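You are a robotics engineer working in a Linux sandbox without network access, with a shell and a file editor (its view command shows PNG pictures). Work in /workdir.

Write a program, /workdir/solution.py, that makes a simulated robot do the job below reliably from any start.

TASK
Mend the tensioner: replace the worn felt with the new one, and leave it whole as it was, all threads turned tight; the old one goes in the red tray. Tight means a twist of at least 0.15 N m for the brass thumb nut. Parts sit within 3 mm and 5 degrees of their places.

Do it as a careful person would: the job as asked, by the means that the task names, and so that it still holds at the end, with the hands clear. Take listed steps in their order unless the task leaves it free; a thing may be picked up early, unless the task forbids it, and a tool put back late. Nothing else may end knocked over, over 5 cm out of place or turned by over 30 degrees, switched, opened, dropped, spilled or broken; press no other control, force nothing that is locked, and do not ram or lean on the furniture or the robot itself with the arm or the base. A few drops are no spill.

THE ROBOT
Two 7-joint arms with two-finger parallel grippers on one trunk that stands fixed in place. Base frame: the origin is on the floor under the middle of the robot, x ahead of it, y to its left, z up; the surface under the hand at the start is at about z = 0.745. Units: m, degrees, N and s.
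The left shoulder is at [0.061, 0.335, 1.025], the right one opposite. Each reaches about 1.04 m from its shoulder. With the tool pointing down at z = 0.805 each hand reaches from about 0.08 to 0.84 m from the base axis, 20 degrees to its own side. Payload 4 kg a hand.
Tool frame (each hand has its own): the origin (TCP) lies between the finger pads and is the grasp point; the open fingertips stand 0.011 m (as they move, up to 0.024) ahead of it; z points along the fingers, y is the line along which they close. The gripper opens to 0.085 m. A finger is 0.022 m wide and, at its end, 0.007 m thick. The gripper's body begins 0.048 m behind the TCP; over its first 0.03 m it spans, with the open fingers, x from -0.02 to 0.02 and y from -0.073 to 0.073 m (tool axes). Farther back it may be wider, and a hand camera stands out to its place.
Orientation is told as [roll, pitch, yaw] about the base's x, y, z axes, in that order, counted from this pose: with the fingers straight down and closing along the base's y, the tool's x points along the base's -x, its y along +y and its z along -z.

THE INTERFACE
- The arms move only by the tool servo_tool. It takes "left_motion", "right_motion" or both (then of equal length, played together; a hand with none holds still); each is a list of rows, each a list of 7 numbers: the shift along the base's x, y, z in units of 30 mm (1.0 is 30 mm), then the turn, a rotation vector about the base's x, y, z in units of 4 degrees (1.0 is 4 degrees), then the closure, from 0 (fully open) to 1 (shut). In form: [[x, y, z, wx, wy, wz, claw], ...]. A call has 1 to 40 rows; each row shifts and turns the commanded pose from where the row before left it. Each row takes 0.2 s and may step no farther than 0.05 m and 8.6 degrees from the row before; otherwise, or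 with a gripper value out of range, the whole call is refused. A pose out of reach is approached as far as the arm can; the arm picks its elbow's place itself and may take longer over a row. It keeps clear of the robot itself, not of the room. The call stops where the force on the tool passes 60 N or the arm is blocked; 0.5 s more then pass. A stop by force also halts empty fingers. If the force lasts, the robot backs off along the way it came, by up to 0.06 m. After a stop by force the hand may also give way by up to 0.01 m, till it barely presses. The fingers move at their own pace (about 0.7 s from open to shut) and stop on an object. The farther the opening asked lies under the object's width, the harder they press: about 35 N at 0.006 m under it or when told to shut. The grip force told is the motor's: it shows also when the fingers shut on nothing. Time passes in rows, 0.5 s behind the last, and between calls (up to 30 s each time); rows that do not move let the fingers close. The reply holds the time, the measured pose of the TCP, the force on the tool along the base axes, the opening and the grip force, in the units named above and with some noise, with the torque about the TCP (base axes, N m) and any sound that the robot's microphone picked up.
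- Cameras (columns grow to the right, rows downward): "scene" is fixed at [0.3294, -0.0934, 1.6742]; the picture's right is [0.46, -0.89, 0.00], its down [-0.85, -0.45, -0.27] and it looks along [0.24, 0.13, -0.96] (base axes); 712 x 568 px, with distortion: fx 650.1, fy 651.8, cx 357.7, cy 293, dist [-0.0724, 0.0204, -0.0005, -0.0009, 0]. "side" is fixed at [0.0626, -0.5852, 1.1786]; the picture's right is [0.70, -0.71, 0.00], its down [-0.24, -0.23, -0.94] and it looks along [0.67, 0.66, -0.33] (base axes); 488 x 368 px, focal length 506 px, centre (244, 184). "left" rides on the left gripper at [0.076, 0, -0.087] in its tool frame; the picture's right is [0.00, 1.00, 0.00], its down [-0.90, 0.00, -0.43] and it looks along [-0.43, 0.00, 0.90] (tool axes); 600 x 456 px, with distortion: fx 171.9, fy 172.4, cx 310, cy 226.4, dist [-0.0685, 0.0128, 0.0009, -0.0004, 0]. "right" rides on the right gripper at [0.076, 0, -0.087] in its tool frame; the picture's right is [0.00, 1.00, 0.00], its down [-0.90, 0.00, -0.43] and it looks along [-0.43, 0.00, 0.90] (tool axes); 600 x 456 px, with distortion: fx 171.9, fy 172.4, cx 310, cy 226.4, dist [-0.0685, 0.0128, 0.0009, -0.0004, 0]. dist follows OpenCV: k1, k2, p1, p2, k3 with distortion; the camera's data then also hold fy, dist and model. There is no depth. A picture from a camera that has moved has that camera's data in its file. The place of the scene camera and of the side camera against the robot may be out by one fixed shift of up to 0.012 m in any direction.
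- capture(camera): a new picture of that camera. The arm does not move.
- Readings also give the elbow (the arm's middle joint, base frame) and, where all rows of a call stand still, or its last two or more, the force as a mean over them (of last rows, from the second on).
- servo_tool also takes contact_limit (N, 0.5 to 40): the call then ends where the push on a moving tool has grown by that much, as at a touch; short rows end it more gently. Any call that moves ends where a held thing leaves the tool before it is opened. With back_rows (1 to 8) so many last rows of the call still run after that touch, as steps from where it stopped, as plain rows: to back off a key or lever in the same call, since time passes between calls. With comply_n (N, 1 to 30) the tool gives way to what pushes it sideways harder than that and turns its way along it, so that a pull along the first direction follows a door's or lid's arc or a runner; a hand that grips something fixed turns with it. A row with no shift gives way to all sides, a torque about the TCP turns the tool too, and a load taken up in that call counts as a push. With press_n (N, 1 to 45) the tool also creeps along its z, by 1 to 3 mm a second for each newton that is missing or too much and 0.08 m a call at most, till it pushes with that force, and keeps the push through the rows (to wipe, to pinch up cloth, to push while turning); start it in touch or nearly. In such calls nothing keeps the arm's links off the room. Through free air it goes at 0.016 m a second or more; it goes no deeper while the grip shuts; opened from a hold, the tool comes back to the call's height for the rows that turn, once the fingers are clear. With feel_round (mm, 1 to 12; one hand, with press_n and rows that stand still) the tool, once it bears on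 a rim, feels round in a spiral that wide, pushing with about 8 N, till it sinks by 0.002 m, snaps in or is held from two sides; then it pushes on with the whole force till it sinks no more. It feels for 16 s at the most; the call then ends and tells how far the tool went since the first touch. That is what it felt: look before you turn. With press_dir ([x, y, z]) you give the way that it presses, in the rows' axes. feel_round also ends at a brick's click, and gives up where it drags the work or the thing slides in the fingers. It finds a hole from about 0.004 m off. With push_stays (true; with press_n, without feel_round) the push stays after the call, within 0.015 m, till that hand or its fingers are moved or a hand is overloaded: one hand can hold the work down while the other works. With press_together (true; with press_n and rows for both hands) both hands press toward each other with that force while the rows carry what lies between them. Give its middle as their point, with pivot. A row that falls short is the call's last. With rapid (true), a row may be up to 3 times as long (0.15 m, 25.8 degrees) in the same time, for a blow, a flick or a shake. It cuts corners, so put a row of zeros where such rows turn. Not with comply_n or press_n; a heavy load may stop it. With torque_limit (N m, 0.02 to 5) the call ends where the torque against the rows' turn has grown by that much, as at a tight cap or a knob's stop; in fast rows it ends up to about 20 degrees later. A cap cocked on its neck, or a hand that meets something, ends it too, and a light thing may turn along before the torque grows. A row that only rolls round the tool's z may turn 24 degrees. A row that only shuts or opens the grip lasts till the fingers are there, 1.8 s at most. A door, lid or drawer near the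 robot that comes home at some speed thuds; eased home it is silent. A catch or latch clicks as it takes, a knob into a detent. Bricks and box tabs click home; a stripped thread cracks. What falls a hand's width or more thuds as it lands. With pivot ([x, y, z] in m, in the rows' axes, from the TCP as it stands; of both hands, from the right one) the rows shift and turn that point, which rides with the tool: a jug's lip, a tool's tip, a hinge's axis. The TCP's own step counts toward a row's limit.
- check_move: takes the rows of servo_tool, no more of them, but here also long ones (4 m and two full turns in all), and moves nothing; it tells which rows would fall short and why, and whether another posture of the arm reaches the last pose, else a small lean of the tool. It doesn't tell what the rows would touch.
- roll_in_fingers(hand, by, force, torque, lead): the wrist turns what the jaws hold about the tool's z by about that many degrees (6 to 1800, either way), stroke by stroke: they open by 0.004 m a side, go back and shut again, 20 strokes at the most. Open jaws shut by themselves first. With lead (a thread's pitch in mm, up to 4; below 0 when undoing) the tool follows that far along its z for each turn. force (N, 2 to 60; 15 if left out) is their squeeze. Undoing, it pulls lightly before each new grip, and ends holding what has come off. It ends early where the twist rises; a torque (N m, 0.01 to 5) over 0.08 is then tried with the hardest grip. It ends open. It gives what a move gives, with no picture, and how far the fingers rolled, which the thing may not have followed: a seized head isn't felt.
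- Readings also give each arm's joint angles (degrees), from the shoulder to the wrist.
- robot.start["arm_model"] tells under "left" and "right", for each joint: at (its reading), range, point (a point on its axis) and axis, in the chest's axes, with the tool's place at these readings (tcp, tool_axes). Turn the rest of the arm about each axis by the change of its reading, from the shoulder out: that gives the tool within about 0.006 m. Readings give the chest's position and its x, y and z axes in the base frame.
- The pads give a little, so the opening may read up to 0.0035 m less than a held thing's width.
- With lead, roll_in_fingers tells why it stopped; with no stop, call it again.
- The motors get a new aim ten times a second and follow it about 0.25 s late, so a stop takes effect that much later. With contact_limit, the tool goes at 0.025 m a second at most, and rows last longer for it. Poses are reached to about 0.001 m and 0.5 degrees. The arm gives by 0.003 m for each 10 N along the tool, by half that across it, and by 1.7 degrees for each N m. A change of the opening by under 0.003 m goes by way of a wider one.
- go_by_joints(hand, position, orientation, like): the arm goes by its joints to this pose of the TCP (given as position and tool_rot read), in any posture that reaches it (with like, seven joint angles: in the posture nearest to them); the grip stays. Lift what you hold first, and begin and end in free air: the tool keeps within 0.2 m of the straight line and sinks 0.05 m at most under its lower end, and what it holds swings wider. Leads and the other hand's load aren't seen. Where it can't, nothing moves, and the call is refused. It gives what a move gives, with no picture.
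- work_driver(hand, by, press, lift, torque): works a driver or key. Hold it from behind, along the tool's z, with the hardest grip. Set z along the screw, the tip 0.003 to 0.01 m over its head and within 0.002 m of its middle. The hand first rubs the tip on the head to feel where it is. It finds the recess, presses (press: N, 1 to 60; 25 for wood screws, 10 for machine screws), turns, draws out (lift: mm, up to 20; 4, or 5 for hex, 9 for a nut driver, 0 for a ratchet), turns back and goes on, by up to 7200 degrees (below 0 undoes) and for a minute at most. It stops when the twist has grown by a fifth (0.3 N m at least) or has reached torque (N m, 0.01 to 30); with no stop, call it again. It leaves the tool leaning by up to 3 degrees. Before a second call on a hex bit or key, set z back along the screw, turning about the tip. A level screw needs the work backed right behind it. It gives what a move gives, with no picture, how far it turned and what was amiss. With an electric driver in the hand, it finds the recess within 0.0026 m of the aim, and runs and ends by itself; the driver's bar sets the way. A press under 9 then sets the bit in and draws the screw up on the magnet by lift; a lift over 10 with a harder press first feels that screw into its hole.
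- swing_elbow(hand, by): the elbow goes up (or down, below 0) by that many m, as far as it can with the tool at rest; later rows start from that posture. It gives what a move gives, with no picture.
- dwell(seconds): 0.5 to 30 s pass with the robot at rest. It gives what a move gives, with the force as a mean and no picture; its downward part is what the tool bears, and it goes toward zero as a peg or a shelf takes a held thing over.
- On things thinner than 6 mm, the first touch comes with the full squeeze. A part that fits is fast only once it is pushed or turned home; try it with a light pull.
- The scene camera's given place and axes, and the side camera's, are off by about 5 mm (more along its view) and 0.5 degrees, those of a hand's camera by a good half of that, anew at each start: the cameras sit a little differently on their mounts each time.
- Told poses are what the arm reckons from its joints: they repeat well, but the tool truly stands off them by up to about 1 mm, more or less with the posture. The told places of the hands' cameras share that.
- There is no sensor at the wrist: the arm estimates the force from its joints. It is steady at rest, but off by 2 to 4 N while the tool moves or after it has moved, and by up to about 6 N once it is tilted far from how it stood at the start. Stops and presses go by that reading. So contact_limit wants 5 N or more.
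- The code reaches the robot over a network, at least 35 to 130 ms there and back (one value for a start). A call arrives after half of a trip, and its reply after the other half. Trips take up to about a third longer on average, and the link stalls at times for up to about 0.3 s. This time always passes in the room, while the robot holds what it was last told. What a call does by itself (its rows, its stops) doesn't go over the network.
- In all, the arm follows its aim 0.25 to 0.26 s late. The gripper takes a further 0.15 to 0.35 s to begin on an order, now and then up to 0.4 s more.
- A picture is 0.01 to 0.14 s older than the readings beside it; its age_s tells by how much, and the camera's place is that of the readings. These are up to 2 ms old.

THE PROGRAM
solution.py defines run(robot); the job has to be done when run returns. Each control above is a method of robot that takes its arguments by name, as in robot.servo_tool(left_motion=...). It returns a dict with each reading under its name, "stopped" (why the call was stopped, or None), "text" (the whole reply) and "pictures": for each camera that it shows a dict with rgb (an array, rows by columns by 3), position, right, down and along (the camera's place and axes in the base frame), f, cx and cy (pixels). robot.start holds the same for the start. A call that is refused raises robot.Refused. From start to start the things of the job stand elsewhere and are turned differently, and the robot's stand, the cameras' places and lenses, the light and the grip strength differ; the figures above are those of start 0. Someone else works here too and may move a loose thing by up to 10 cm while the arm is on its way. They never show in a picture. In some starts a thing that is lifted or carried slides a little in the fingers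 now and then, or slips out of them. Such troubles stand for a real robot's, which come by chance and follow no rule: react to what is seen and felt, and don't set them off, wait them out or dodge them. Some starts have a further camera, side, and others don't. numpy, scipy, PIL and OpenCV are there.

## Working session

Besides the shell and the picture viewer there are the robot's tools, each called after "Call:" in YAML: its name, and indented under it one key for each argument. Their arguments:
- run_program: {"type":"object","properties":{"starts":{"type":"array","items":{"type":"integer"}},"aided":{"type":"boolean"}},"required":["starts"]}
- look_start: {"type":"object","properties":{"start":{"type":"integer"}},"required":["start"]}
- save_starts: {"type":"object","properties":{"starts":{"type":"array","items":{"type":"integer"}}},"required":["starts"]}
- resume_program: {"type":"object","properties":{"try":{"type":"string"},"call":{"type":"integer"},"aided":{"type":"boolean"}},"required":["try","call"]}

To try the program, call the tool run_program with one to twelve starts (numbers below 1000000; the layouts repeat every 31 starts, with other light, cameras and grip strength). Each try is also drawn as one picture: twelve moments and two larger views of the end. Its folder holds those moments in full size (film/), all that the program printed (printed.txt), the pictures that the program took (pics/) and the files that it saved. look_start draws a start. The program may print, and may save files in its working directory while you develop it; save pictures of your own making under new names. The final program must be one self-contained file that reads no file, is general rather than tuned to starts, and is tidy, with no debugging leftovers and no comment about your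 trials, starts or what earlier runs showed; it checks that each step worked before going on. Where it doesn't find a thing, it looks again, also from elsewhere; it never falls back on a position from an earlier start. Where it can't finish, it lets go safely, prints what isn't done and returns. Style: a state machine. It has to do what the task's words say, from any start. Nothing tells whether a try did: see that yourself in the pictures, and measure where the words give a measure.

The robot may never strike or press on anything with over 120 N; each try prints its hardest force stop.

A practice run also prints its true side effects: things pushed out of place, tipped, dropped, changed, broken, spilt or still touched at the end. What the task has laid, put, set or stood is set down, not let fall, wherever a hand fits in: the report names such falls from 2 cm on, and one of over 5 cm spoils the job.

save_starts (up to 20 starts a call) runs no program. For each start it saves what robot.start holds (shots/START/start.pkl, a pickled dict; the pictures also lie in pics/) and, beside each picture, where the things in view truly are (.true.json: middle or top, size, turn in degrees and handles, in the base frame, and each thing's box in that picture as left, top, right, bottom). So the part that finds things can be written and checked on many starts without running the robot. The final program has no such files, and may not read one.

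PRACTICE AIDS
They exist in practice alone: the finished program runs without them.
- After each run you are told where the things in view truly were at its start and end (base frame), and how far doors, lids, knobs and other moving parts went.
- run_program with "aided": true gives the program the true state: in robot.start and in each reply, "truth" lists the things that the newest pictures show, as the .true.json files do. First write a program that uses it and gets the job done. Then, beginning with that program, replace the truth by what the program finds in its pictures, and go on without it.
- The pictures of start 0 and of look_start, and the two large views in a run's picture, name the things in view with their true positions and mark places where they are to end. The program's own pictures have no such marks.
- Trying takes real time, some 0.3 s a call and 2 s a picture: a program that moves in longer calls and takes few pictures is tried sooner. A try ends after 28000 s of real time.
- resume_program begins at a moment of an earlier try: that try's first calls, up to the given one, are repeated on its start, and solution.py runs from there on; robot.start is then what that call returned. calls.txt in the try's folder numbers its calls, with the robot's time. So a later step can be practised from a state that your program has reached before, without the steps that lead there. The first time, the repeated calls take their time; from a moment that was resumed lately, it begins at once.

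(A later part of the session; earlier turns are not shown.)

```bash
cd /workdir && sed -n 860,1326p solution.py
```

```text
    def off_plate(self, point):
        """How far a point lies outside the plate's outline; below zero inside it."""
        offset = point - self.stud
        return max(abs(offset @ self.along) - PLATE_SIZE[0] / 2, abs(offset @ self.front) - PLATE_SIZE[1] / 2)

    def support(self, point):
        """The foot of a part that lies at this place: on the plate, in the tray or on the table."""
        if self.off_plate(point) < 0.002:
            return at_height(point, self.stud[2] + PLATE_TOP)
        return at_height(point, self.stud[2] + (TRAY_FLOOR if self.in_tray(point) else 0))

    def on_holder(self, foot):
        return self.off_plate(foot) > 0 and foot[2] > self.stud[2] + HOLDER_SEAT - 0.002

    def in_tray(self, point):
        return self.tray is not None and apart(point, self.tray) < TRAY_INSIDE

    def vacant(self, point):
        """Whether neither the stud nor another part is known to be at this place."""
        others = [place for part, place in self.places.items() if part is not self.part]
        return all(apart(point, place) > 0.014 for place in [self.stud] + others)

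    def sightings(self, view, part, near, half):
        """Where a view shows the part lying off the stud, the likeliest place first."""
        level = at_height(near, self.stud[2] + PLATE_TOP / 2)
        in_line = view.behind(self.seat(part) + part.height * UP, level[2] + part.height)
        found = [(score, self.support(foot)) for score, foot in find_part(view, part, level, half, 0.4)[:6]
                 if apart(foot, self.stud) > 0.014 and apart(foot, in_line) > 0.008
                 and (self.vacant(foot) if part is UPTURNED else identify(view, foot) is part)]
        if part is NEW:
            for _, top in find_holder(view, near, half + 0.045):
                seen = find_part(view, NEW, at_height(top, self.stud[2] + HOLDER_SEAT), 0.008, 0.3)
                found += [(score + 0.3, foot) for score, foot in seen if self.on_holder(foot)]
        return [foot for _, foot in sorted(found, key=lambda entry: -entry[0])]

    def scene(self):
        return View(self.robot.capture(camera="scene")["pictures"]["scene"])

    def lookout(self, point):
        """Raises the open hand over a point, but not behind the stud or far aside; tells whether it reaches there."""
        ahead, aside = (point - self.stud) @ self.front, (point - self.stud) @ self.along
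        point = self.beside_stud(max(ahead + 0.03, 0.02), np.clip(aside, -0.22, 0.22)) + 0.14 * UP
        tilt = self.arm.tilt_for(point, self.arm.heading(point))
        if tilt is not None:
            self.rise(HOVER)
            self.arm.opening = FULL_GAP
            self.travel(point, attitude(self.arm.heading(point), tilt))
        return tilt is not None

    def search_views(self, near):
        """Views of the bench round a point: from the scene camera, then from several places with the hand."""
        yield self.scene()
        for ahead, aside in ((0, 0), (0, -0.1), (0, 0.1), (0.08, 0.2), (0.1, 0), (0.08, -0.2)):
            if self.lookout(near) and self.lookout(near + ahead * self.front + aside * self.along):
                views = self.look(), self.scene()
                self.lookout(near)
                yield from views

    def find(self):
        """Brings the open hand over the part, wherever it lies by now."""
        part = self.part
        near = self.places.get(part, self.stud)
        if part in self.places and self.close_in(part, near):
            return self.found
        doubted = []
        for view in self.search_views(near):
            for foot in self.sightings(view, part, near, 0.3)[:3]:
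                if all(apart(foot, other) > 0.015 for other in doubted):
                    if self.close_in(part, foot):
                        return self.found
                    doubted.append(foot)
        if part is not DISC:
            raise Trouble(f"the {part.name} is not to be found")
        self.take_for(UPTURNED)
        return self.retry(self.find, "the pressure disc is not to be seen the right way up")

    def take_for(self, part):
        """From now on the part of this step is taken to look like `part`."""
        self.places[part] = self.places.pop(self.part)
        text, _, goal = self.todo[0]
        self.todo[0] = text, part, goal

    def close_in(self, part, foot):
        """Hovers over a place and follows the part from there until it lies right under the hand."""
        self.lean = None
        for _ in range(4):
            if not self.hover_over(part, foot):
                return False
            view = self.look()
            seen = self.sightings(view, part, foot, 0.13)
            aimed, foot = foot, centre_of(view, part, seen[0], self.on_holder(seen[0])) if seen else foot
            if apart(aimed, foot) < 0.012:
                self.places[part] = foot
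                return self.crowded(foot) and self.examine(part, foot, view) or bool(seen)
        return False

    def crowded(self, foot):
        return not self.on_holder(foot) and self.clearance([foot]) < 0.028

    def examine(self, part, foot, view):
        """A part may lean on the things round it; views from more sides tell whether it does, and how."""
        arm, views = self.arm, [view]
        above = at_height(foot, self.stud[2] + HOVER)
        for yaw in sorted(arm.heading(foot) - np.array([0, 60, 120]), key=lambda yaw: abs(wrapped(yaw - arm.yaw)))[1:]:
            tilt = arm.tilt_for(above, yaw)
            if tilt is not None:
                self.travel(above, attitude(yaw, tilt))
                views.append(self.look())
        if self.tray is not None and apart(self.tray, foot) < 0.1:
            self.sight_tray(views[-1], self.tray, 0.12)
        score, fitted, yaw, tilt = fit_lean(views, part, at_height(foot, self.stud[2] + PLATE_TOP / 2))
        seen = score > 0.33 and self.vacant(fitted)
        if seen and tilt > 10:
            self.lean = yaw, tilt
            self.places[part] = fitted - 0.004 * attitude(yaw, tilt).apply(direction(0))
        elif seen:
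            self.places[part] = self.support(fitted)
        return self.hover_over(part, self.places[part]) and seen

    def found(self):
        foot = self.places[self.part]
        if self.on_holder(foot):
            self.holder = foot
            return self.grip
        if self.part is WORN and self.tray is None:
            return self.retry(self.seek_tray, "the red tray has gone")
        if self.part is WORN and self.in_tray(foot) and not self.lean:
            return self.check_tray
        return self.drag if self.misses >= 2 else self.grip

    def hover_over(self, part, foot):
        """Stands the open fingers over a part, turned so that they can come down beside it."""
        arm = self.arm
        above = at_height(foot, self.stud[2] + HOVER)
        yaw, tilt = (arm.heading(foot), 0) if apart(foot, self.stud) < 0.001 else self.free_pose(part, foot)
        if tilt is None:
            return False
        self.rise(HOVER)
        tips = part.tips
        if not self.lean:
            tips = -0.002 if self.on_holder(foot) else tips + 0.011 * np.sin(np.radians(abs(tilt)))
        arm.lead = -attitude(0, tilt).inv().apply(tips * UP) - tip_length(part.width) * UP
        arm.opening, self.grip_tilt = part.width + 0.013, tilt - self.part_tilt(yaw)
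        self.travel(above, attitude(yaw, tilt))
        return True

    def clearance(self, points, *ends):
        """How far some points keep from the things on the bench, but for those that stand at `ends`."""
        things = [(self.stud, 0.019), (self.holder, 0.030), (self.tray, 0.052)]
        things += [(self.beside_stud(0.008, aside), 0.009) for aside in (-POST_OFFSET, POST_OFFSET)]
        things += [(place, other.radius) for other, place in self.places.items() if other is not self.part]
        things += [(snag, 0.012) for snag in self.snags]
        return min(apart(point, place) - radius for place, radius in things for point in points
                   if place is not None and all(apart(place, end) > 0.7 * radius for end in ends))

    def part_tilt(self, yaw):
        """How far the part in view leans toward this yaw."""
        return self.lean[1] * np.cos(np.radians(yaw - self.lean[0])) if self.lean else 0

    def free_pose(self, part, foot):
        """The yaw and lean that reach a part with both fingers clear, or square to it if it leans."""
        def merit(pose):
            yaw, tilt = pose
            if tilt is None:
                return -np.inf
            if self.lean:
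                return abs(self.part_tilt(yaw))
            edges = finger_edges(part, foot, yaw)
            off_plate = min(map(self.off_plate, edges)) if self.off_plate(foot) > 0 else np.inf
            return min(self.clearance(edges, foot), off_plate, 0.008) - 0.0001 * abs(tilt) - 0.001 * (yaw != usual)

        usual, above = self.arm.heading(foot), at_height(foot, self.stud[2] + HOVER)
        poses = [(yaw, self.arm.tilt_for(above, yaw, self.part_tilt(yaw))) for yaw in usual + np.array(YAWS)]
        return max(poses, key=merit)

    def grip(self):
        arm, part = self.arm, self.part
        foot = self.places[part]
        if self.on_stud(part):
            self.lean = None
            self.hover_over(part, foot)
        else:
            arm.move(at_height(foot, self.stud[2] + HOVER))
        short = arm.lower(foot, speed=0.025) - foot[2]
        if short < part.height / 2 + (0.006 if self.lean else 0.002) and self.close_on(part):
            return self.take_hold
        self.misses += 1
        if short > 0.002:
            self.snags += finger_edges(part, foot, arm.yaw)[1::3]
        self.rise(HOVER)
        return self.retry(self.find, f"the {part.name} is not in the fingers")

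    def drag(self):
        """Draws a part that the fingers cannot get round into the open, with the shut fingertips pressed on it."""
        def room(way):
            if self.in_tray(foot):
                return -apart(foot + 0.03 * way, self.tray)
            return sum(min(self.clearance([foot + out * way]), 0.035) for out in (0.01, 0.02, 0.03, 0.04))

        arm, foot = self.arm, self.places[self.part]
        self.misses, self.snags = 0, []
        ways = [way for way in direction(np.arange(0.0, 360.0, 15.0))
                if -0.02 < (foot + 0.03 * way - self.stud) @ self.front < 0.11]
        way = max(ways, key=room, default=self.front)
        arm.lead, arm.opening = -tip_length(0) * UP, 0
        arm.move(at_height(foot, self.stud[2] + HOVER))
        arm.lower(foot, speed=0.025)
        arm.move(arm.point - 0.002 * UP)
        arm.move(arm.aim + arm.turn.apply(arm.lead) + 0.03 * way, speed=0.025, contact_limit=15)
        self.places[self.part] = self.support(arm.point)
        self.rise(HOVER)
        return self.find

    def close_on(self, part):
        """Shuts the fingers; they open again unless they stop at the part's width."""
        self.arm.set_opening(part.width - SQUEEZE)
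        if -0.003 < self.arm.gap - part.width < 0.002:
            return True
        self.arm.set_opening(part.width + 0.013)
        return False

    def take_hold(self):
        """Checks how the part sits in the fingers, and from then on steers by its foot."""
        arm, (_, part, goal) = self.arm, self.todo[0]
        foot, self.misses, self.snags = self.places[part], 0, []
        arm.steer_by(foot)
        if part is NUT and self.on_stud(NUT) and not self.nut_lifts():
            self.todo.insert(0, ("undo the thumb nut", NUT, self.unscrew))
            return self.next_step
        arm.held = part.width
        if self.on_stud(part) or self.on_holder(foot):
            return goal
        if self.lean:
            return self.regrasp if goal == self.fit or part is UPTURNED else goal
        view = self.look()
        centre = self.held_centre(view)
        if centre is None:
            self.release(foot)
            return self.retry(self.find, f"it is not the {part.name} that is in the fingers")
        arm.steer_by(centre)
        if not self.in_tray(centre):
            self.map.unblock(centre, part.radius + 0.02)
        if part is UPTURNED or part is NUT and shows_boss(view, centre):
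            return self.retry(self.turn_over, f"the {part.name} lies upside down")
        awkward = self.off_plate(centre) < part.radius + 0.003 or self.grip_tilt < 0
        return self.regrasp if awkward and goal == self.fit else goal

    def held_centre(self, view):
        found = find_part(view, self.part, self.arm.point, 0.008, 0.22)
        return centre_of(view, self.part, found[0][1]) if found else None

    def slipped(self):
        """The part lies somewhere along its way; if it is not to be seen there, it may have fallen onto the stud."""
        arm, part = self.arm, self.part
        passed_stud = self.on_stud(part) or apart(arm.point, self.stud) < 0.006
        guess = self.seat(part) if passed_stud else self.support(arm.point)
        arm.held = None
        arm.set_opening(part.width + 0.013)
        self.rise(HOVER)
        self.places[part] = (self.sightings(self.look(), part, arm.point, 0.2) + [guess])[0]
        return self.retry(self.next_step, f"the {part.name} slipped out")

    def turn_over(self):
        """Gives the part two turns about the line between the fingers; in between it stands on its rim."""
        arm, part = self.arm, self.part
        if not self.set_aside(to_turn=True):
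            return self.retry(self.turn_over, f"the {part.name} finds no footing")
        foot = self.places[part]
        self.take_for(DISC if part is UPTURNED else part)
        yaw = arm.heading(foot) - 65.0
        self.travel(foot + HOVER * UP, attitude(yaw))
        for (tilt, height), (new_tilt, new_height), across in RIGHTING[part]:
            arm.lead = np.array([across, 0.0, 0.003 - tip_length(part.width)])
            self.travel(foot + 0.035 * UP, attitude(yaw, tilt))
            arm.lower(foot + height * UP, speed=0.02)
            if not self.close_on(part):
                break
            arm.held = part.width
            self.travel(foot + 0.025 * UP, attitude(yaw, tilt), 0.04)
            self.travel(foot + 0.025 * UP, attitude(yaw, new_tilt))
            arm.lower(foot + (new_height - 0.001) * UP, speed=0.01)
            arm.held = None
            arm.set_opening(part.width + 0.013)
            arm.move(foot + 0.035 * UP, speed=0.04)
        return self.next_step

    # ---- putting a part down

    def carry_floor(self, point):
        return self.stud[2] + np.interp(apart(point, self.stud), [0.05, 0.075], [OVER_STUD, CARRY])

    def way_to(self, goal):
        """The points by which the held part goes to `goal`: over bare table rather than over other things."""
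        def merit(way):
            legs = list(zip([start] + way, way))
            passed = np.concatenate([np.linspace(*leg, 25) for leg in legs])
            room = min(self.clearance(passed, start, goal), self.part.radius + 0.005)
            return 3 * room - sum(apart(*leg) for leg in legs)

        start = self.arm.point
        detours = [[self.beside_stud(ahead, aside), goal] for ahead in (0.035, 0.05) for aside in (-0.04, 0.04)]
        return max([[goal]] + detours, key=merit)

    def sag(self, tilt):
        """How far the held part's edge hangs under its foot at this lean of the fingers."""
        return self.part.radius * np.sin(np.radians(abs(tilt - self.grip_tilt)))

    def carry(self, goal, tilt):
        """Lifts the held part and takes it over `goal`, no higher than it has to be."""
        arm, sag = self.arm, self.sag(tilt)
        lifted = at_height(arm.point, self.carry_floor(arm.point))
        if arm.point[2] < lifted[2] - 0.002:
            arm.move(lifted, speed=0.04)
            if arm.point[2] < lifted[2] - 0.004:
                raise Slip
        for point in self.way_to(goal):
            above = at_height(point, self.carry_floor(point) + sag)
            self.travel(above, attitude(arm.heading(point), tilt), 0.1, self.carry_floor)

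    def release(self, foot, wider=0.012):
        self.arm.held = None
        self.places[self.part] = foot
        self.arm.set_opening(self.part.width + wider)
        self.rise(HOVER)

    def free_spot(self, to_turn):
        """The nearest piece of bare table with room for the fingers, on the robot's side of the stud."""
        for part, place in self.places.items():
            if part is not self.part:
                self.map.block(place, part.radius)
        self.map.block(self.stud, 0.04)
        points, room = self.map.points, self.map.room()
        offset, reach = points - self.stud, EASY_REACH
        cost = np.linalg.norm(offset, axis=-1) + 8 * np.maximum(0, 0.048 - room)
        if to_turn:     # the leaning hand swings the arm out to both sides, and a wall may stand beside the bench
            reach = min(self.arm.stretch(self.stud), EASY_REACH) - 0.08
            cost += 3 * np.maximum(0, offset[..., 1] * np.sign(self.arm.model.shoulder[1]) - 0.03)
        cost[(room < 0.028) | (offset @ self.front < 0) | (self.arm.stretch(points) > reach)] = np.inf
        if np.isinf(cost.min()):
            raise Trouble("there is no free place on the table")
        return at_height(points.reshape(-1, 3)[cost.argmin()], self.stud[2])

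    def set_aside(self, to_turn=False):
        """Sets the held part down on bare table; tells whether that worked."""
        self.look()
        spot = self.free_spot(to_turn)
        self.carry(spot, np.clip(self.grip_tilt, 0, 30))
        self.arm.move(spot + 0.016 * UP, speed=0.025, contact_limit=6)
        if -0.011 < self.arm.lower(spot - 0.012 * UP) - spot[2] < 0.011 + self.sag(self.arm.tilt):
            self.release(spot)
            return True
        self.map.block(spot, 0.02)
        return False

    def park(self):
        if not self.set_aside():
            return self.retry(self.park, f"the {self.part.name} finds no footing")
        return self.step_done()

    def regrasp(self):
        """Puts the part down, so that it can be picked up afresh."""
        if not self.set_aside():
            return self.retry(self.regrasp, f"the {self.part.name} finds no footing")
        return self.next_step

    def sight_tray(self, view, near, half):
        found = find_tray(view, near, half)
        self.tray = at_height(found[0][1], self.stud[2] + TRAY_FLOOR) if found else None
        return bool(found)

    def seek_tray(self):
        for view in self.search_views(self.stud):
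            if self.sight_tray(view, self.stud, 0.45):
                return self.next_step
        raise Trouble("the red tray is not to be found")

    def carry_to_tray(self):
        tilt = self.arm.tilt_for(at_height(self.tray, self.stud[2] + HOVER), self.arm.heading(self.tray))
        if tilt is None:
            raise Trouble("the red tray is out of reach")
        self.carry(self.tray, tilt)

    def discard(self):
        """Lays the worn felt in the middle of the tray."""
        aimed = self.tray
        self.carry_to_tray()
        if not (self.sight_tray(self.look(), aimed, 0.2) or self.sight_tray(self.scene(), aimed, 0.25)):
            return self.retry(self.regrasp, "the red tray has gone")
        if apart(aimed, self.tray) > 0.03:
            return self.retry(self.discard, "the red tray stands elsewhere")
        self.carry_to_tray()
        if self.arm.lower(self.tray - 0.004 * UP, speed=0.02) > self.tray[2] + self.sag(self.arm.tilt) + 0.009:
            return self.retry(self.discard, "the worn felt does not reach the tray's floor")
        self.release(self.tray, wider=0.008)
        return self.check_tray

    def check_tray(self):
        view = self.look()
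        if self.sight_tray(view, self.tray, 0.2):
            for _, foot in find_part(view, WORN, self.tray, TRAY_INSIDE, 0.3)[:1]:
                self.places[WORN] = foot
                return self.step_done()
        return self.retry(self.next_step, "the worn felt is not in the tray")

    def fit(self):
        """Puts the held part over the stud and lowers it to its seat."""
        arm, part = self.arm, self.part
        self.carry(self.stud, self.grip_tilt)
        centre = self.held_centre(self.look())
        if centre is None or apart(centre, arm.point) > 0.002:
            return self.retry(self.regrasp, f"the {part.name} has shifted in the fingers")
        arm.steer_by((centre + arm.point) / 2)
        if apart(arm.point, self.stud) > 0.0004:
            arm.move(at_height(self.stud, arm.point[2]))
        seat = self.seat(part)
        goal = seat
        for _ in range(3):
            over_seat = arm.lower(goal - 0.008 * UP) - seat[2]
            if over_seat < -0.007:
                break
            if over_seat < (0.003 if part is NUT else 0.0038):
                self.release(seat)
                return self.step_done()
            arm.play([Step()] * 3, press_n=8, feel_round=4, press_dir=[0, 0, -1])
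            goal = at_height(arm.point, seat[2])
        return self.retry(self.regrasp, f"the {part.name} does not go over the stud")

    # ---- small helpers and the end

    def look(self):
        arm = self.arm
        view = View(self.robot.capture(camera=arm.side)["pictures"][arm.side], self.fix)
        self.map.update(view, arm.tcp, arm.turn)
        return view

    def rise(self, height):
        """Lifts the working point straight up to this height over the table, if it is lower."""
        if self.arm.point[2] < self.stud[2] + height - 0.005:
            self.arm.move(at_height(self.arm.point, self.stud[2] + height), speed=0.08)

    def travel(self, goal, turn, speed=0.15, floor=None):
        stop = self.arm.move(goal, turn, speed, floor)
        if stop:
            raise Trouble(f"the hand's way is blocked: {stop}")

    def withdraw(self):
        arm = self.arm
        arm.move(at_height(arm.point, max(arm.point[2], TABLE + 0.08)), attitude(arm.yaw), speed=0.08)
        arm.move(at_height(arm.point + 0.1 * self.front, TABLE + 0.17))
        return None

    def let_go(self):
        """Sets down whatever is held, opens the fingers and moves the hand clear."""
        if self.map is None:
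            return
        try:
            if self.arm.held:
                self.arm.lower(at_height(self.arm.point, self.stud[2] - 0.004))
        except (Slip, self.robot.Refused):
            pass
        self.arm.held = None
        self.arm.set_opening(min(FULL_GAP, self.arm.gap + 0.012))
        self.withdraw()


def run(robot):
    Job(robot).run()
```

```bash
cd /workdir && ls runs | tail -14 && tail -12 runs/041_start222/calls.txt && tail -20 runs/041_start222/printed.txt; cat build.sh
```

```text
040_start537
040_start564
041_start212
041_start213
041_start214
041_start215
041_start216
041_start217
041_start218
041_start219
041_start220
041_start221
041_start222
041_start223
222 430.5 s servo_tool
223 431.8 s servo_tool
224 433.3 s servo_tool
225 446.3 s roll_in_fingers
226 448.1 s servo_tool
227 449.5 s servo_tool
228 450.6 s servo_tool
229 452.7 s servo_tool
230 454.1 s servo_tool
231 455.4 s servo_tool
232 456.6 s servo_tool
233 458.7 s servo_tool
done: undo the thumb nut
done: take the thumb nut off
done: take the pressure disc off
done: put the worn felt in the tray
done: fit the new felt
done: fit the pressure disc
done: put the thumb nut on
done: turn the thumb nut tight
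#!/bin/bash
cd /workdir
cat src/head.py src/vision.py src/arm.py src/job.py > solution.py
[ -n "$1" ] && cat src/debug.py >> solution.py
[ "$1" = stress ] && cat src/stress.py >> solution.py
python3 -m py_compile solution.py && wc -l solution.py
```

```bash
cd /workdir && grep -n roll_in runs/041_start21[2-9]/calls.txt runs/041_start22[0-3]/calls.txt | awk -F'[:/ ]' '{print $2,$5}' | tr '\n' ';'; cat > probe.py <<'EOF'
import numpy as np
def run(robot):
    r = robot.start
    side = min(("left", "right"), key=lambda s: r[f"{s}_position"][2])
    def go(rows):
        return robot.servo_tool(**{f"{side}_motion": rows})
    still = [0, 0, 0, 0, 0, 0, 1.0]
    r = go([still] * 8)
    print(side, "gap", r[f"{side}_finger_gap"], "grip", r[f"{side}_grip_force"], "pos", r[f"{side}_position"])
    base = robot.dwell(seconds=1.0)
    t0 = base[f"{side}_torque"][2]
    y0 = base[f"{side}_tool_rot"][2]
    print("rest torque", t0)
    # undoing way (counter-clockwise from above), in small steps
    total = 0
    for step in [0.5] * 10 + [1] * 8 + [3] * 8:
        go([[0, 0, 0, 0, 0, step / 4, 1.0], still, still])
        total += step
        r = robot.dwell(seconds=0.6)
        print(f"asked {total:5.1f} deg  turned {r[f'{side}_tool_rot'][2] - y0:6.1f}  torque {r[f'{side}_torque'][2] - t0:6.3f}")
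EOF
cp probe.py solution.py
```

```text
041_start212 227;041_start213 229;041_start214 208;041_start214 240;041_start214 245;041_start215 187;041_start215 192;041_start215 209;041_start215 217;041_start215 222;041_start215 242;041_start216 227;041_start217 192;041_start217 224;041_start218 227;041_start219 230;041_start220 227;041_start221 219;041_start221 224;041_start222 225;041_start223 240;
```

Call:
resume_program:
  try: "041_start222"
  call: 225

```text
start 222: the program ran to its end; ended at 516 s after 54 calls; force stops 0; side effects: tens nut is still touched; picture: runs/042_start222/film.png
truly, at the start (base frame, m): new felt middle [0.63, 0.289, 0.766], turned -59.0 degrees; sprung pressure disc middle [0.67, 0.11, 0.772], turned -90.0 degrees; brass thumb nut middle [0.67, 0.11, 0.786], turned -90.0 degrees; worn felt middle [0.67, 0.11, 0.762], turned -90.0 degrees; scrap dish top [0.62, -0.12, 0.749], turned -90.0 degrees; red tray middle [0.62, -0.12, 0.755], turned -90.0 degrees; felt holder middle [0.63, 0.289, 0.759], turned -59.0 degrees; coil turns tester middle [0.615, -0.343, 0.802], turned 0.0 degrees; tester power slider middle [0.565, -0.42, 0.783], slid to 0.0 (shut 0.0, open 0.018)
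truly, at the end (base frame, m): new felt middle [0.67, 0.111, 0.762], turned -74.0 degrees; sprung pressure disc middle [0.67, 0.11, 0.772], turned -91.0 degrees; brass thumb nut middle [0.67, 0.11, 0.786], turned 30.0 degrees; worn felt middle [0.616, -0.12, 0.752], turned -109.0 degrees; scrap dish top [0.618, -0.121, 0.749], turned -90.0 degrees; felt holder middle [0.63, 0.289, 0.759], turned -58.0 degrees; red tray middle [0.618, -0.121, 0.755], turned -90.0 degrees; tensioner leaflet middle [0.912, 0.193, 0.878], turned -92.0 degrees; tester power slider middle [0.565, -0.42, 0.783], slid to 0.0 (shut 0.0, open 0.018); coil turns tester middle [0.615, -0.343, 0.802], turned 0.0 degrees; blue test button middle [0.639, -0.42, 0.776], slid to -0.0 (shut 0.0, open 0.003)
truly, parts that move: tester power slider slides from 0 (shut) to 18 (open) mm: 0 at the start, 0 to 0 on the way, 0 at the end; blue test button slides from 0 (shut) to 3 (open) mm: -0 at the start, -0 to -0 on the way, -0 at the end
left gap 0.0292 grip 32.7 pos [0.6702, 0.1116, 0.8049]
rest torque -0.05
asked   0.5 deg  turned    0.6  torque  0.090
asked   1.0 deg  turned    1.1  torque  0.180
asked   1.5 deg  turned    1.6  torque  0.080
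asked   2.0 deg  turned    2.0  torque  0.320
asked   2.5 deg  turned    2.5  torque  0.170
asked   3.0 deg  turned    2.9  torque -0.280
asked   3.5 deg  turned    3.3  torque -0.010
asked   4.0 deg  turned    3.7  torque  0.030
asked   4.5 deg  turned    4.1  torque  0.150
asked   5.0 deg  turned    4.7  torque  0.060
asked   6.0 deg  turned    5.5  torque -0.090
asked   7.0 deg  turned    6.9  torque  0.110
asked   8.0 deg  turned    7.8  torque  0.110
asked   9.0 deg  turned    8.6  torque  0.080
asked  10.0 deg  turned    9.7  torque -0.180
asked  11.0 deg  turned   10.6  torque -0.090
asked  12.0 deg  turned   11.7  torque  0.060
asked  13.0 deg  turned   12.7  torque  0.020
asked  16.0 deg  turned   15.7  torque -0.030
asked  19.0 deg  turned   18.8  torque  0.010
asked  22.0 deg  turned   21.9  torque -0.030
asked  25.0 deg  turned   24.8  torque  0.010
asked  28.0 deg  turned   28.0  torque -0.040
asked  31.0 deg  turned   30.8  torque  0.020
asked  34.0 deg  turned   33.8  torque  0.200
asked  37.0 deg  turned   36.7  torque  0.170
```

```bash
cd /workdir && cat > probe.py <<'EOF'
import numpy as np
def run(robot):
    r = robot.start
    side = min(("left", "right"), key=lambda s: r[f"{s}_position"][2])
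    def go(rows):
        return robot.servo_tool(**{f"{side}_motion": rows})
    def mean(n=30):
        rs = [robot.dwell(seconds=0.5) for _ in range(n)]
        t = [r[f"{side}_torque"][2] for r in rs]
        return np.mean(t), np.std(t) / np.sqrt(n), np.mean([r[f"{side}_tool_rot"][2] for r in rs])
    t0, s0, _ = mean(40)
    print("open hand", round(t0, 3), round(s0, 3))
    still = [0, 0, 0, 0, 0, 0, 1.0]
    r = go([still] * 8)
    print(side, "gap", r[f"{side}_finger_gap"], "grip", r[f"{side}_grip_force"], "pos", r[f"{side}_position"])
    t, s, y0 = mean()
    print("gripped", round(t - t0, 3), round(s, 3))
    total = 0
    for step in [-0.5, -0.5, -1, -1, -2, -3, -4]:
        go([[0, 0, 0, 0, 0, step / 4, 1.0], still, still])
        total += step
        t, s, y = mean()
        print(f"asked {total:5.1f} deg  turned {y - y0:6.1f}  torque {t - t0:6.3f} +- {s:.3f}")
EOF
cp probe.py solution.py; grep -h "thumb nut" runs/041_start222/*.txt | head; ls runs/041_start222
```

```text
done: undo the thumb nut
done: take the thumb nut off
done: put the thumb nut on
done: turn the thumb nut tight
calls.txt
film
film.png
pics
printed.txt
solution.py
```

Call:
resume_program:
  try: "041_start222"
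  call: 225

```text
start 222: the program ran to its end; ended at 781 s after 288 calls; force stops 0; side effects: tens nut is still touched; picture: runs/043_start222/film.png
truly, at the start (base frame, m): new felt middle [0.63, 0.289, 0.766], turned -59.0 degrees; sprung pressure disc middle [0.67, 0.11, 0.772], turned -90.0 degrees; brass thumb nut middle [0.67, 0.11, 0.786], turned -90.0 degrees; worn felt middle [0.67, 0.11, 0.762], turned -90.0 degrees; scrap dish top [0.62, -0.12, 0.749], turned -90.0 degrees; red tray middle [0.62, -0.12, 0.755], turned -90.0 degrees; felt holder middle [0.63, 0.289, 0.759], turned -59.0 degrees; coil turns tester middle [0.615, -0.343, 0.802], turned 0.0 degrees; tester power slider middle [0.565, -0.42, 0.783], slid to 0.0 (shut 0.0, open 0.018)
truly, at the end (base frame, m): new felt middle [0.67, 0.111, 0.762], turned -74.0 degrees; sprung pressure disc middle [0.67, 0.11, 0.772], turned -91.0 degrees; brass thumb nut middle [0.67, 0.11, 0.786], turned -9.0 degrees; worn felt middle [0.616, -0.12, 0.752], turned -109.0 degrees; scrap dish top [0.618, -0.121, 0.749], turned -90.0 degrees; felt holder middle [0.63, 0.289, 0.759], turned -58.0 degrees; red tray middle [0.618, -0.121, 0.755], turned -90.0 degrees; tensioner leaflet middle [0.912, 0.193, 0.878], turned -92.0 degrees; tester power slider middle [0.565, -0.42, 0.783], slid to 0.0 (shut 0.0, open 0.018); coil turns tester middle [0.615, -0.343, 0.802], turned 0.0 degrees; blue test button middle [0.639, -0.42, 0.776], slid to -0.0 (shut 0.0, open 0.003)
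truly, parts that move: tester power slider slides from 0 (shut) to 18 (open) mm: 0 at the start, 0 to 0 on the way, 0 at the end; blue test button slides from 0 (shut) to 3 (open) mm: -0 at the start, -0 to -0 on the way, -0 at the end
open hand 0.02 0.008
left gap 0.0292 grip 32.9 pos [0.6702, 0.1116, 0.8049]
gripped 0.11 0.019
asked  -0.5 deg  turned   -0.4  torque  0.108 +- 0.026
asked  -1.0 deg  turned   -0.8  torque  0.192 +- 0.024
asked  -2.0 deg  turned   -1.8  torque  0.119 +- 0.019
asked  -3.0 deg  turned   -2.7  torque  0.164 +- 0.021
asked  -5.0 deg  turned   -4.7  torque  0.154 +- 0.022
asked  -8.0 deg  turned   -7.6  torque  0.187 +- 0.015
asked -12.0 deg  turned  -11.7  torque  0.154 +- 0.015
```

```bash
cd /workdir && cat > probe.py <<'EOF'
import numpy as np
def run(robot):
    r = robot.start
    print(r["text"])
    side = min(("left", "right"), key=lambda s: r[f"{s}_position"][2])
    def go(rows):
        return robot.servo_tool(**{f"{side}_motion": rows})
    def nut():
        t = robot.capture(camera=side)["truth"]
        items = t if isinstance(t, list) else t.get("things", t)
        return [x for x in items if "nut" in str(x.get("name", ""))]
    def mean(n=16):
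        rs = [robot.dwell(seconds=0.5) for _ in range(n)]
        t = np.array([r[f"{side}_torque"] for r in rs])
        f = np.array([r[f"{side}_force"] for r in rs])
        return t.mean(0).round(3), f.mean(0).round(1), np.mean([r[f"{side}_tool_rot"][2] for r in rs])
    print("open", mean(), nut())
    still = [0, 0, 0, 0, 0, 0, 1.0]
    r = go([still] * 8)
    t, f, y0 = mean()
    print("gripped", t, f, nut())
    total = 0
    for step in [-1, -2, -4, -8, -15, -15, -15]:
        go([[0, 0, 0, 0, 0, step / 16, 1.0]] * 4 + [still, still])
        total += step
        t, f, y = mean()
        print(f"asked {total:5.1f} deg  turned {y - y0:6.1f}  torque {t} force {f}", nut())
EOF
cp probe.py solution.py
```

```text
(no output)
```

Call:
resume_program:
  try: "041_start222"
  call: 225
  aided: true

```text
start 222: the program ran to its end; ended at 630 s after 161 calls; force stops 0; side effects: tens nut is still touched; picture: runs/044_start222/film.png
truly, at the start (base frame, m): new felt middle [0.63, 0.289, 0.766], turned -59.0 degrees; sprung pressure disc middle [0.67, 0.11, 0.772], turned -90.0 degrees; brass thumb nut middle [0.67, 0.11, 0.786], turned -90.0 degrees; worn felt middle [0.67, 0.11, 0.762], turned -90.0 degrees; scrap dish top [0.62, -0.12, 0.749], turned -90.0 degrees; red tray middle [0.62, -0.12, 0.755], turned -90.0 degrees; felt holder middle [0.63, 0.289, 0.759], turned -59.0 degrees; coil turns tester middle [0.615, -0.343, 0.802], turned 0.0 degrees; tester power slider middle [0.565, -0.42, 0.783], slid to 0.0 (shut 0.0, open 0.018)
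truly, at the end (base frame, m): new felt middle [0.67, 0.111, 0.762], turned -74.0 degrees; sprung pressure disc middle [0.67, 0.11, 0.772], turned -91.0 degrees; brass thumb nut middle [0.67, 0.11, 0.786], turned -5.0 degrees; worn felt middle [0.616, -0.12, 0.752], turned -109.0 degrees; scrap dish top [0.618, -0.121, 0.749], turned -90.0 degrees; felt holder middle [0.63, 0.289, 0.759], turned -58.0 degrees; red tray middle [0.618, -0.121, 0.755], turned -90.0 degrees; tensioner leaflet middle [0.912, 0.193, 0.878], turned -92.0 degrees; tester power slider middle [0.565, -0.42, 0.783], slid to 0.0 (shut 0.0, open 0.018); coil turns tester middle [0.615, -0.343, 0.802], turned 0.0 degrees; blue test button middle [0.639, -0.42, 0.776], slid to -0.0 (shut 0.0, open 0.003)
truly, parts that move: tester power slider slides from 0 (shut) to 18 (open) mm: 0 at the start, 0 to 0 on the way, 0 at the end; blue test button slides from 0 (shut) to 3 (open) mm: -0 at the start, -0 to -0 on the way, -0 at the end
.1008]
right_tool_rot: [0.0, 0.0, 0.0]
right_force: [0.3, -0.6, -0.8]
right_mean force: [0.22, -0.5, -0.66]
right_torque: [0.07, 0.1, -0.02]
right_finger_gap: 0.0852
right_grip_force: 0.1
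right_joint angles: [-89.8, 18.8, -94.7, 94.9, 18.8, 86.9, 173.8]
right_elbow: [0.048, -0.46, 1.4251]
chest position: [0.0001, -0.0002, 1.0247]
chest axes: [[1.0, 0.0, 0.0], [0.0, 1.0, 0.0], [0.0, 0.0, 1.0]]
fingers rolled: 1.0
strokes: 2
stopped: the twist at the wrist rose to the torque asked for
open (array([0.076, 0.066, 0.021]), array([-0.2,  0.4,  0.3]), np.float64(-79.3)) [{'name': 'brass thumb nut', 'centre': [0.67, 0.11, 0.786], 'size': [0.03, 0.03, 0.013], 'yaw': -3.0, 'tilt': 0, 'foot_top_z': [0.78, 0.793]}]
gripped [-0.036 -0.216  0.109] [-0.7  1.2  0.5] [{'name': 'brass thumb nut', 'centre': [0.67, 0.11, 0.786], 'size': [0.03, 0.03, 0.013], 'yaw': -3.0, 'tilt': 0, 'foot_top_z': [0.78, 0.793]}]
asked  -1.0 deg  turned   -0.9  torque [ 0.012 -0.136  0.149] force [-1.1  0.7  1.5] [{'name': 'brass thumb nut', 'centre': [0.67, 0.11, 0.786], 'size': [0.03, 0.03, 0.013], 'yaw': -3.0, 'tilt': 0, 'foot_top_z': [0.78, 0.793]}]
asked  -3.0 deg  turned   -2.9  torque [-0.056 -0.064  0.213] force [-0.2  1.3 -0.2] [{'name': 'brass thumb nut', 'centre': [0.67, 0.11, 0.786], 'size': [0.03, 0.03, 0.013], 'yaw': -5.0, 'tilt': 0, 'foot_top_z': [0.78, 0.793]}]
asked  -7.0 deg  turned   -6.7  torque [ 0.073 -0.025  0.265] force [-0.3 -0.5 -5.1] [{'name': 'brass thumb nut', 'centre': [0.67, 0.11, 0.786], 'size': [0.03, 0.03, 0.013], 'yaw': -5.0, 'tilt': 0, 'foot_top_z': [0.78, 0.793]}]
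asked -15.0 deg  turned  -15.0  torque [-0.038 -0.099  0.01 ] force [-2.9  2.9 -2.3] [{'name': 'brass thumb nut', 'centre': [0.67, 0.11, 0.786], 'size': [0.03, 0.03, 0.013], 'yaw': -6.0, 'tilt': 0, 'foot_top_z': [0.78, 0.793]}]
asked -30.0 deg  turned  -30.1  torque [-0.018 -0.224  0.008] force [-2.5 -1.5 -5. ] [{'name': 'brass thumb nut', 'centre': [0.67, 0.11, 0.786], 'size': [0.03, 0.03, 0.013], 'yaw': -5.0, 'tilt': 0, 'foot_top_z': [0.78, 0.793]}]
asked -45.0 deg  turned  -44.9  torque [ 0.126 -0.286  0.126] force [ 1.9  0.2 -3.6] [{'name': 'brass thumb nut', 'centre': [0.67, 0.11, 0.786], 'size': [0.03, 0.03, 0.013], 'yaw': -6.0, 'tilt': 0, 'foot_top_z': [0.78, 0.793]}]
asked -60.0 deg  turned  -60.1  torque [ 0.165 -0.148 -0.054] force [-1.5 -1.3 -5.4] [{'name': 'brass thumb nut', 'centre': [0.67, 0.11, 0.786], 'size': [0.03, 0.03, 0.013], 'yaw': -5.0, 'tilt': 0, 'foot_top_z': [0.78, 0.793]}]
```

```bash
cd /workdir && cp final_041.py solution.py && ls runs | head -60 | tr '\n' ' '; echo; for f in e1.py e2.py e3.py e4.py; do echo "== $f"; head -c 1500 $f; done; grep -l "torque" runs/00*/printed.txt runs/01*/printed.txt 2>/dev/null | head -20
```

```text
003_start0 004_start0 005_start0 006_start0 007_start1 007_start7 008_start0 008_start1 008_start11 008_start6 009_start11 010_start11 011_start11 013_start0 013_start1 013_start14 013_start6 014_start0 014_start1 014_start14 014_start6 015_start0 015_start10 015_start12 015_start13 015_start15 015_start2 015_start28 015_start3 015_start4 015_start5 015_start8 015_start9 016_start11 016_start16 016_start17 016_start18 016_start19 016_start20 016_start21 016_start22 016_start25 016_start26 016_start5 016_start7 017_start18 017_start20 017_start7 018_start18 019_start23 019_start24 019_start27 019_start29 019_start30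 019_start32 019_start37 019_start45 019_start50 019_start59 019_start64 
== e1.py
from sub import *
sub('src/head.py',
('''WORN = Part("worn felt"''','''UPTURNED = DISC._replace(width=0.036, tips=0.008, rings=((0.0028, 0.015), (0.018, 0.015)))
WORN = Part("worn felt"'''))
between('src/vision.py','def shows_boss(','def fit_camera(','''def shows_boss(view, foot):
    """Whether the nut lies upside down: then its boss ends at the top, and its rim lower down."""
    white = view.white(at_height(foot, TABLE))
    top, shoulder = (Plan(view, foot + rise * UP, 0.018, 0.0005, white) for rise in (NUT.height, 0.009))
    score = top.ring(0.007) + shoulder.ring(0.007) + shoulder.ring(0.0147) - top.ring(0.0147)
    return score[np.linalg.norm((top.points - foot)[..., :2], axis=-1) < 0.0008].max() > 0.75


''')
sub('src/job.py',
('''# For each quarter turn of the nut: the height of its middle before and after, and its place across the fingertips.
QUARTER_TURNS = ((0.005, 0.015, 0.008), (0.015, 0.008, -0.004))
''','''# The two turns that right a part: the fingers' lean and the height of the grip before and after, and
# where the grip lies across the fingertips.
RIGHTING = {NUT: (((-55, 0.005), (35, 0.015), 0.008), ((-55, 0.015), (35, 0.008), -0.004)),
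            UPTURNED: (((-35, 0.0135), (21, 0.016), 0.0), ((-55, 0.016), (35, 0.011), -0.004))}
'''),
('''    def sightings(self, view, part, near, half):''','''    def vacant(self, point):
        """Whether neither the stud nor another part is known to be at this place."""
        others = [place for part, place in self.== e2.py
from sub import *
sub('src/vision.py',
('''        self.bare = np.zeros(self.points.shape[:2], bool)
''','''        self.bare = np.zeros(self.points.shape[:2], bool)
        self.once_bare = self.bare.copy()
'''),
('''        self.bare[seen] = bare[seen]

    def block(self, point, radius):
        self.bare[np.linalg.norm((self.points - point)[..., :2], axis=-1) < radius] = False
''','''        self.bare[seen] = bare[seen]
        self.once_bare |= self.bare

    def within(self, point, radius):
        return np.linalg.norm((self.points - point)[..., :2], axis=-1) < radius

    def block(self, point, radius):
        self.bare &= ~self.within(point, radius)

    def unblock(self, point, radius):
        self.bare |= self.once_bare & self.within(point, radius)
'''))
sub('src/job.py',
('''        point = at_height(point + self.front * max(0.03, (self.stud - point) @ self.front + 0.02), TABLE + 0.14)
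''','''        ahead, aside = (point - self.stud) @ self.front, (point - self.stud) @ self.along
        point = self.stud + max(ahead + 0.03, 0.02) * self.front + np.clip(aside, -0.22, 0.22) * self.along + 0.14 * UP
'''),
('''"""Raises the open hand over a point, but not behind the stud; tells whether it reaches there."""''',
 '''"""Raises the open hand over a point, but neither behind the stud nor far aside; tells whether it reaches there."""'''),
('''        along = np.cross(UP, self.front)
        for ahead, aside in''','''        for ahead, aside in'''),
('''ahead * self.fron== e3.py
from sub import *
sub('src/job.py',
('''        if self.part is WORN and self.in_tray(foot) and not self.lean:
''','''        if self.part is WORN and self.tray is None:
            return self.retry(self.seek_tray, "the red tray has gone")
        if self.part is WORN and self.in_tray(foot) and not self.lean:
'''))
== e4.py
from sub import *
sub('src/head.py',('STUD_TOP = 0.047\n',''),
('''UPTURNED = DISC._replace(width=0.036, tips=0.008, rings=((0.0028, 0.015), (0.018, 0.015)))''',
 '''UPTURNED = DISC._replace(width=0.036, tips=0.008, rings=((0.0028, 0.015), (0.018, 0.015)))      # the disc, upside down'''))
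sub('src/vision.py',
('''        angle = 2 * np.arctan2(y, x)
        fit = 0
        for layer, wave in (((dx * dx - dy * dy), np.cos(angle)), (2 * dx * dy, np.sin(angle))):
            fit = fit + cv2.filter2D(layer.sum(axis=-1) / energy, -1, (weights * wave / weights.sum()).astype(np.float32))
        return fit
''','''        weights, angle = weights / weights.sum(), 2 * np.arctan2(y, x)
        return sum(cv2.filter2D(layer.sum(axis=-1) / energy, -1, (weights * wave).astype(np.float32))
                   for layer, wave in ((dx * dx - dy * dy, np.cos(angle)), (2 * dx * dy, np.sin(angle))))
'''),
('''    """The top of the brass nut on its labelled plate, and the way the label faces; or None."""
''','''    """The top of the brass nut on its labelled plate, and the way the label faces; or None."""
    def label_contrast(foot, out):
        """For each way from the stud, how much darker a strip across it is than the plate on both its sides."""
        inner, strip, outer = (np.log((view.sample(foot + ways * (out + shift) + line)[0] / white).mean(axis=-1) + 0.1)
                               for shift in (-0.008, 0, 0.008))
        return np.clip(np.minimum(inner, outer) - strip, -0.1, 0.runs/003_start0/printed.txt
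runs/004_start0/printed.txt
runs/005_start0/printed.txt
runs/006_start0/printed.txt
runs/009_start11/printed.txt
runs/011_start11/printed.txt
```

```bash
cd /workdir && cat xlib.py | head -60; sed -n 200,233p runs/041_start222/calls.txt | tr '\n' ';'; echo; sed -n 1,40p runs/041_start222/calls.txt | tr '\n' ';'
```

```text
import numpy as np, time
from scipy.spatial.transform import Rotation as Rot
from scipy.optimize import least_squares
DOWN=np.diag([-1.,1,-1])
def rot(r,h): return Rot.from_euler('xyz',r[h+'_tool_rot'],degrees=True)
def ori(yaw,tilt=0): return Rot.from_euler('z',yaw,degrees=True)*Rot.from_euler('y',-tilt,degrees=True)
class Model:
    def __init__(s,m,chest):
        s.at=np.array(m['at']);s.pt=np.array(m['point'])+chest;s.ax=np.array(m['axis']);s.ax/=np.linalg.norm(s.ax,axis=1)[:,None]
        s.tcp=np.array(m['tcp'])+chest; s.R0=np.array(m['tool_axes']).T; s.rng=np.array(m['range'])
    def fk(s,q):
        R=np.eye(3);t=np.zeros(3);pts=[]
        for i in range(7):
            pts.append(R@s.pt[i]+t)
            Ri=Rot.from_rotvec(s.ax[i]*np.radians(q[i]-s.at[i])).as_matrix()
            t=R@(s.pt[i]-Ri@s.pt[i])+t; R=R@Ri
        return R@s.tcp+t,R@s.R0@DOWN,pts
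    def lean(s,pts):
        u=pts[5]-pts[1];u/=np.linalg.norm(u); l=np.cross([0,0,1],u);l/=np.linalg.norm(l); up=np.cross(u,l); e=pts[3]-pts[1]
        return np.degrees(np.arctan2(e@l,e@up))
    def ik(s,p,R,lean,q0):
        def f(q):
            a,b,pts=s.fk(q)
            return np.r_[(a-p)*1000,Rot.from_matrix(b@R.as_matrix().T).as_rotvec(degrees=True),0.1*(s.lean(pts)-lean)]
        o=least_squares(f,q0); q=o.x.copy(); q[6]=(q[6]+180)%360-180
        return q,np.abs(o.fun).max()
class X:
    def __init__(s,robot,h='left'):
        s.robot=robot; s.h=h; s.r=robot.start; s.claw=0.0
        if 'arm_model' in s.r: s.m=Model(s.r['arm_model'][h],np.array(s.r['chest position']))
    def pos(s): return np.array(s.r[s.h+'_position'])
    def show(s,tag='',text=False):
        r=s.r;h=s.h
        print(tag,'t',r['clock'],'p',r[h+'_position'],'rot',r[h+'_tool_rot'],'F',r[h+'_force'],'T',r[h+'_torque'],'gap',r[h+'_finger_gap'],'gf',r[h+'_grip_force'],'q',r[h+'_joint angles'],'el',r[h+'_elbow'],'stop',r['stopped'])
        if text: print('   TEXT:',[l for l in r['text'].split('\n') if not l.startswith(('left_','right_','clock','chest'))])
    def go(s,p=None,e=None,claw=None,step=0.03,n=None,tag='go',text=False,**kw):
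        if claw is not None: s.claw=claw
        d=np.zeros(3) if p is None else np.array(p)-s.pos()
        w=np.zeros(3) if e is None else (e*rot(s.r,s.h).inv()).as_rotvec(degrees=True)
        n=n or int(max(1,np.ceil(np.linalg.norm(d)/step),np.ceil(np.linalg.norm(w)/8)))
        rows=[list(d/n/0.03)+list(w/n/4)+[s.claw]]*n
        s.r=s.robot.servo_tool(**{s.h+'_motion':rows},**kw); s.show(tag,text)
        return s.r
    def gap(s,g): return 1-g/0.085
    def joints(s,p,R,lean=-20):
        q,e=s.m.ik(np.array(p),R,lean,np.array(s.r[s.h+'_joint angles']))
        print('ik',q.round(1),e)
        s.r=s.robot.go_by_joints(hand=s.h,position=list(p),orientation=list(R.as_euler('xyz',degrees=True)),like=list(q)); s.show('joints',True)
    def roll(s,**kw):
        s.r=s.robot.roll_in_fingers(hand=s.h,**kw); s.show('roll %s'%kw,True)
    def cap(s,c=None,names=()):
        r=s.robot.capture(camera=c or s.h)
        for t in r.get('truth',[]):
            if t['name'] in names: print('   truth',t['name'],t['centre'],t['yaw'],t['tilt'],t['foot_top_z'])
        return r
ALL=('brass thumb nut','sprung pressure disc','worn felt','new felt')
200 375.9 s servo_tool;201 377.9 s servo_tool;202 380.0 s servo_tool;203 383.0 s servo_tool;204 385.3 s servo_tool;205 387.7 s servo_tool;206 390.6 s servo_tool;207 392.8 s servo_tool;208 396.1 s servo_tool;209 399.1 s servo_tool;210 401.3 s servo_tool;211 403.4 s servo_tool;212 406.4 s servo_tool;213 408.4 s servo_tool;214 410.5 s servo_tool;215 413.4 s servo_tool;216 415.7 s servo_tool;217 417.8 s servo_tool;218 420.9 s servo_tool;219 423.1 s servo_tool;220 425.3 s servo_tool;221 428.2 s servo_tool;222 430.5 s servo_tool;223 431.8 s servo_tool;224 433.3 s servo_tool;225 446.3 s roll_in_fingers;226 448.1 s servo_tool;227 449.5 s servo_tool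;228 450.6 s servo_tool;229 452.7 s servo_tool;230 454.1 s servo_tool;231 455.4 s servo_tool;232 456.6 s servo_tool;233 458.7 s servo_tool;
1 3.7 s servo_tool;2 5.9 s go_by_joints;3 7.0 s servo_tool;4 7.1 s capture;5 8.8 s servo_tool;6 10.0 s servo_tool;7 10.2 s capture;8 12.0 s servo_tool;9 12.1 s capture;10 14.0 s servo_tool;11 14.2 s capture;12 15.6 s servo_tool;13 17.1 s servo_tool;14 19.4 s servo_tool;15 20.8 s servo_tool;16 22.0 s servo_tool;17 23.5 s servo_tool;18 24.6 s servo_tool;19 26.4 s servo_tool;20 27.6 s servo_tool;21 27.8 s capture;22 30.4 s servo_tool;23 30.6 s capture;24 31.5 s servo_tool;25 32.5 s servo_tool;26 33.6 s servo_tool;27 36.1 s servo_tool;28 38.1 s servo_tool;29 40.3 s servo_tool;30 43.3 s servo_tool;31 45.4 s servo_tool;32 47.5 s servo_tool;33 50.5 s servo_tool;34 52.6 s servo_tool;35 54.7 s servo_tool;36 57.6 s servo_tool;37 59.6 s servo_tool;38 61.8 s servo_tool;39 64.7 s servo_tool;40 66.8 s servo_tool;
```

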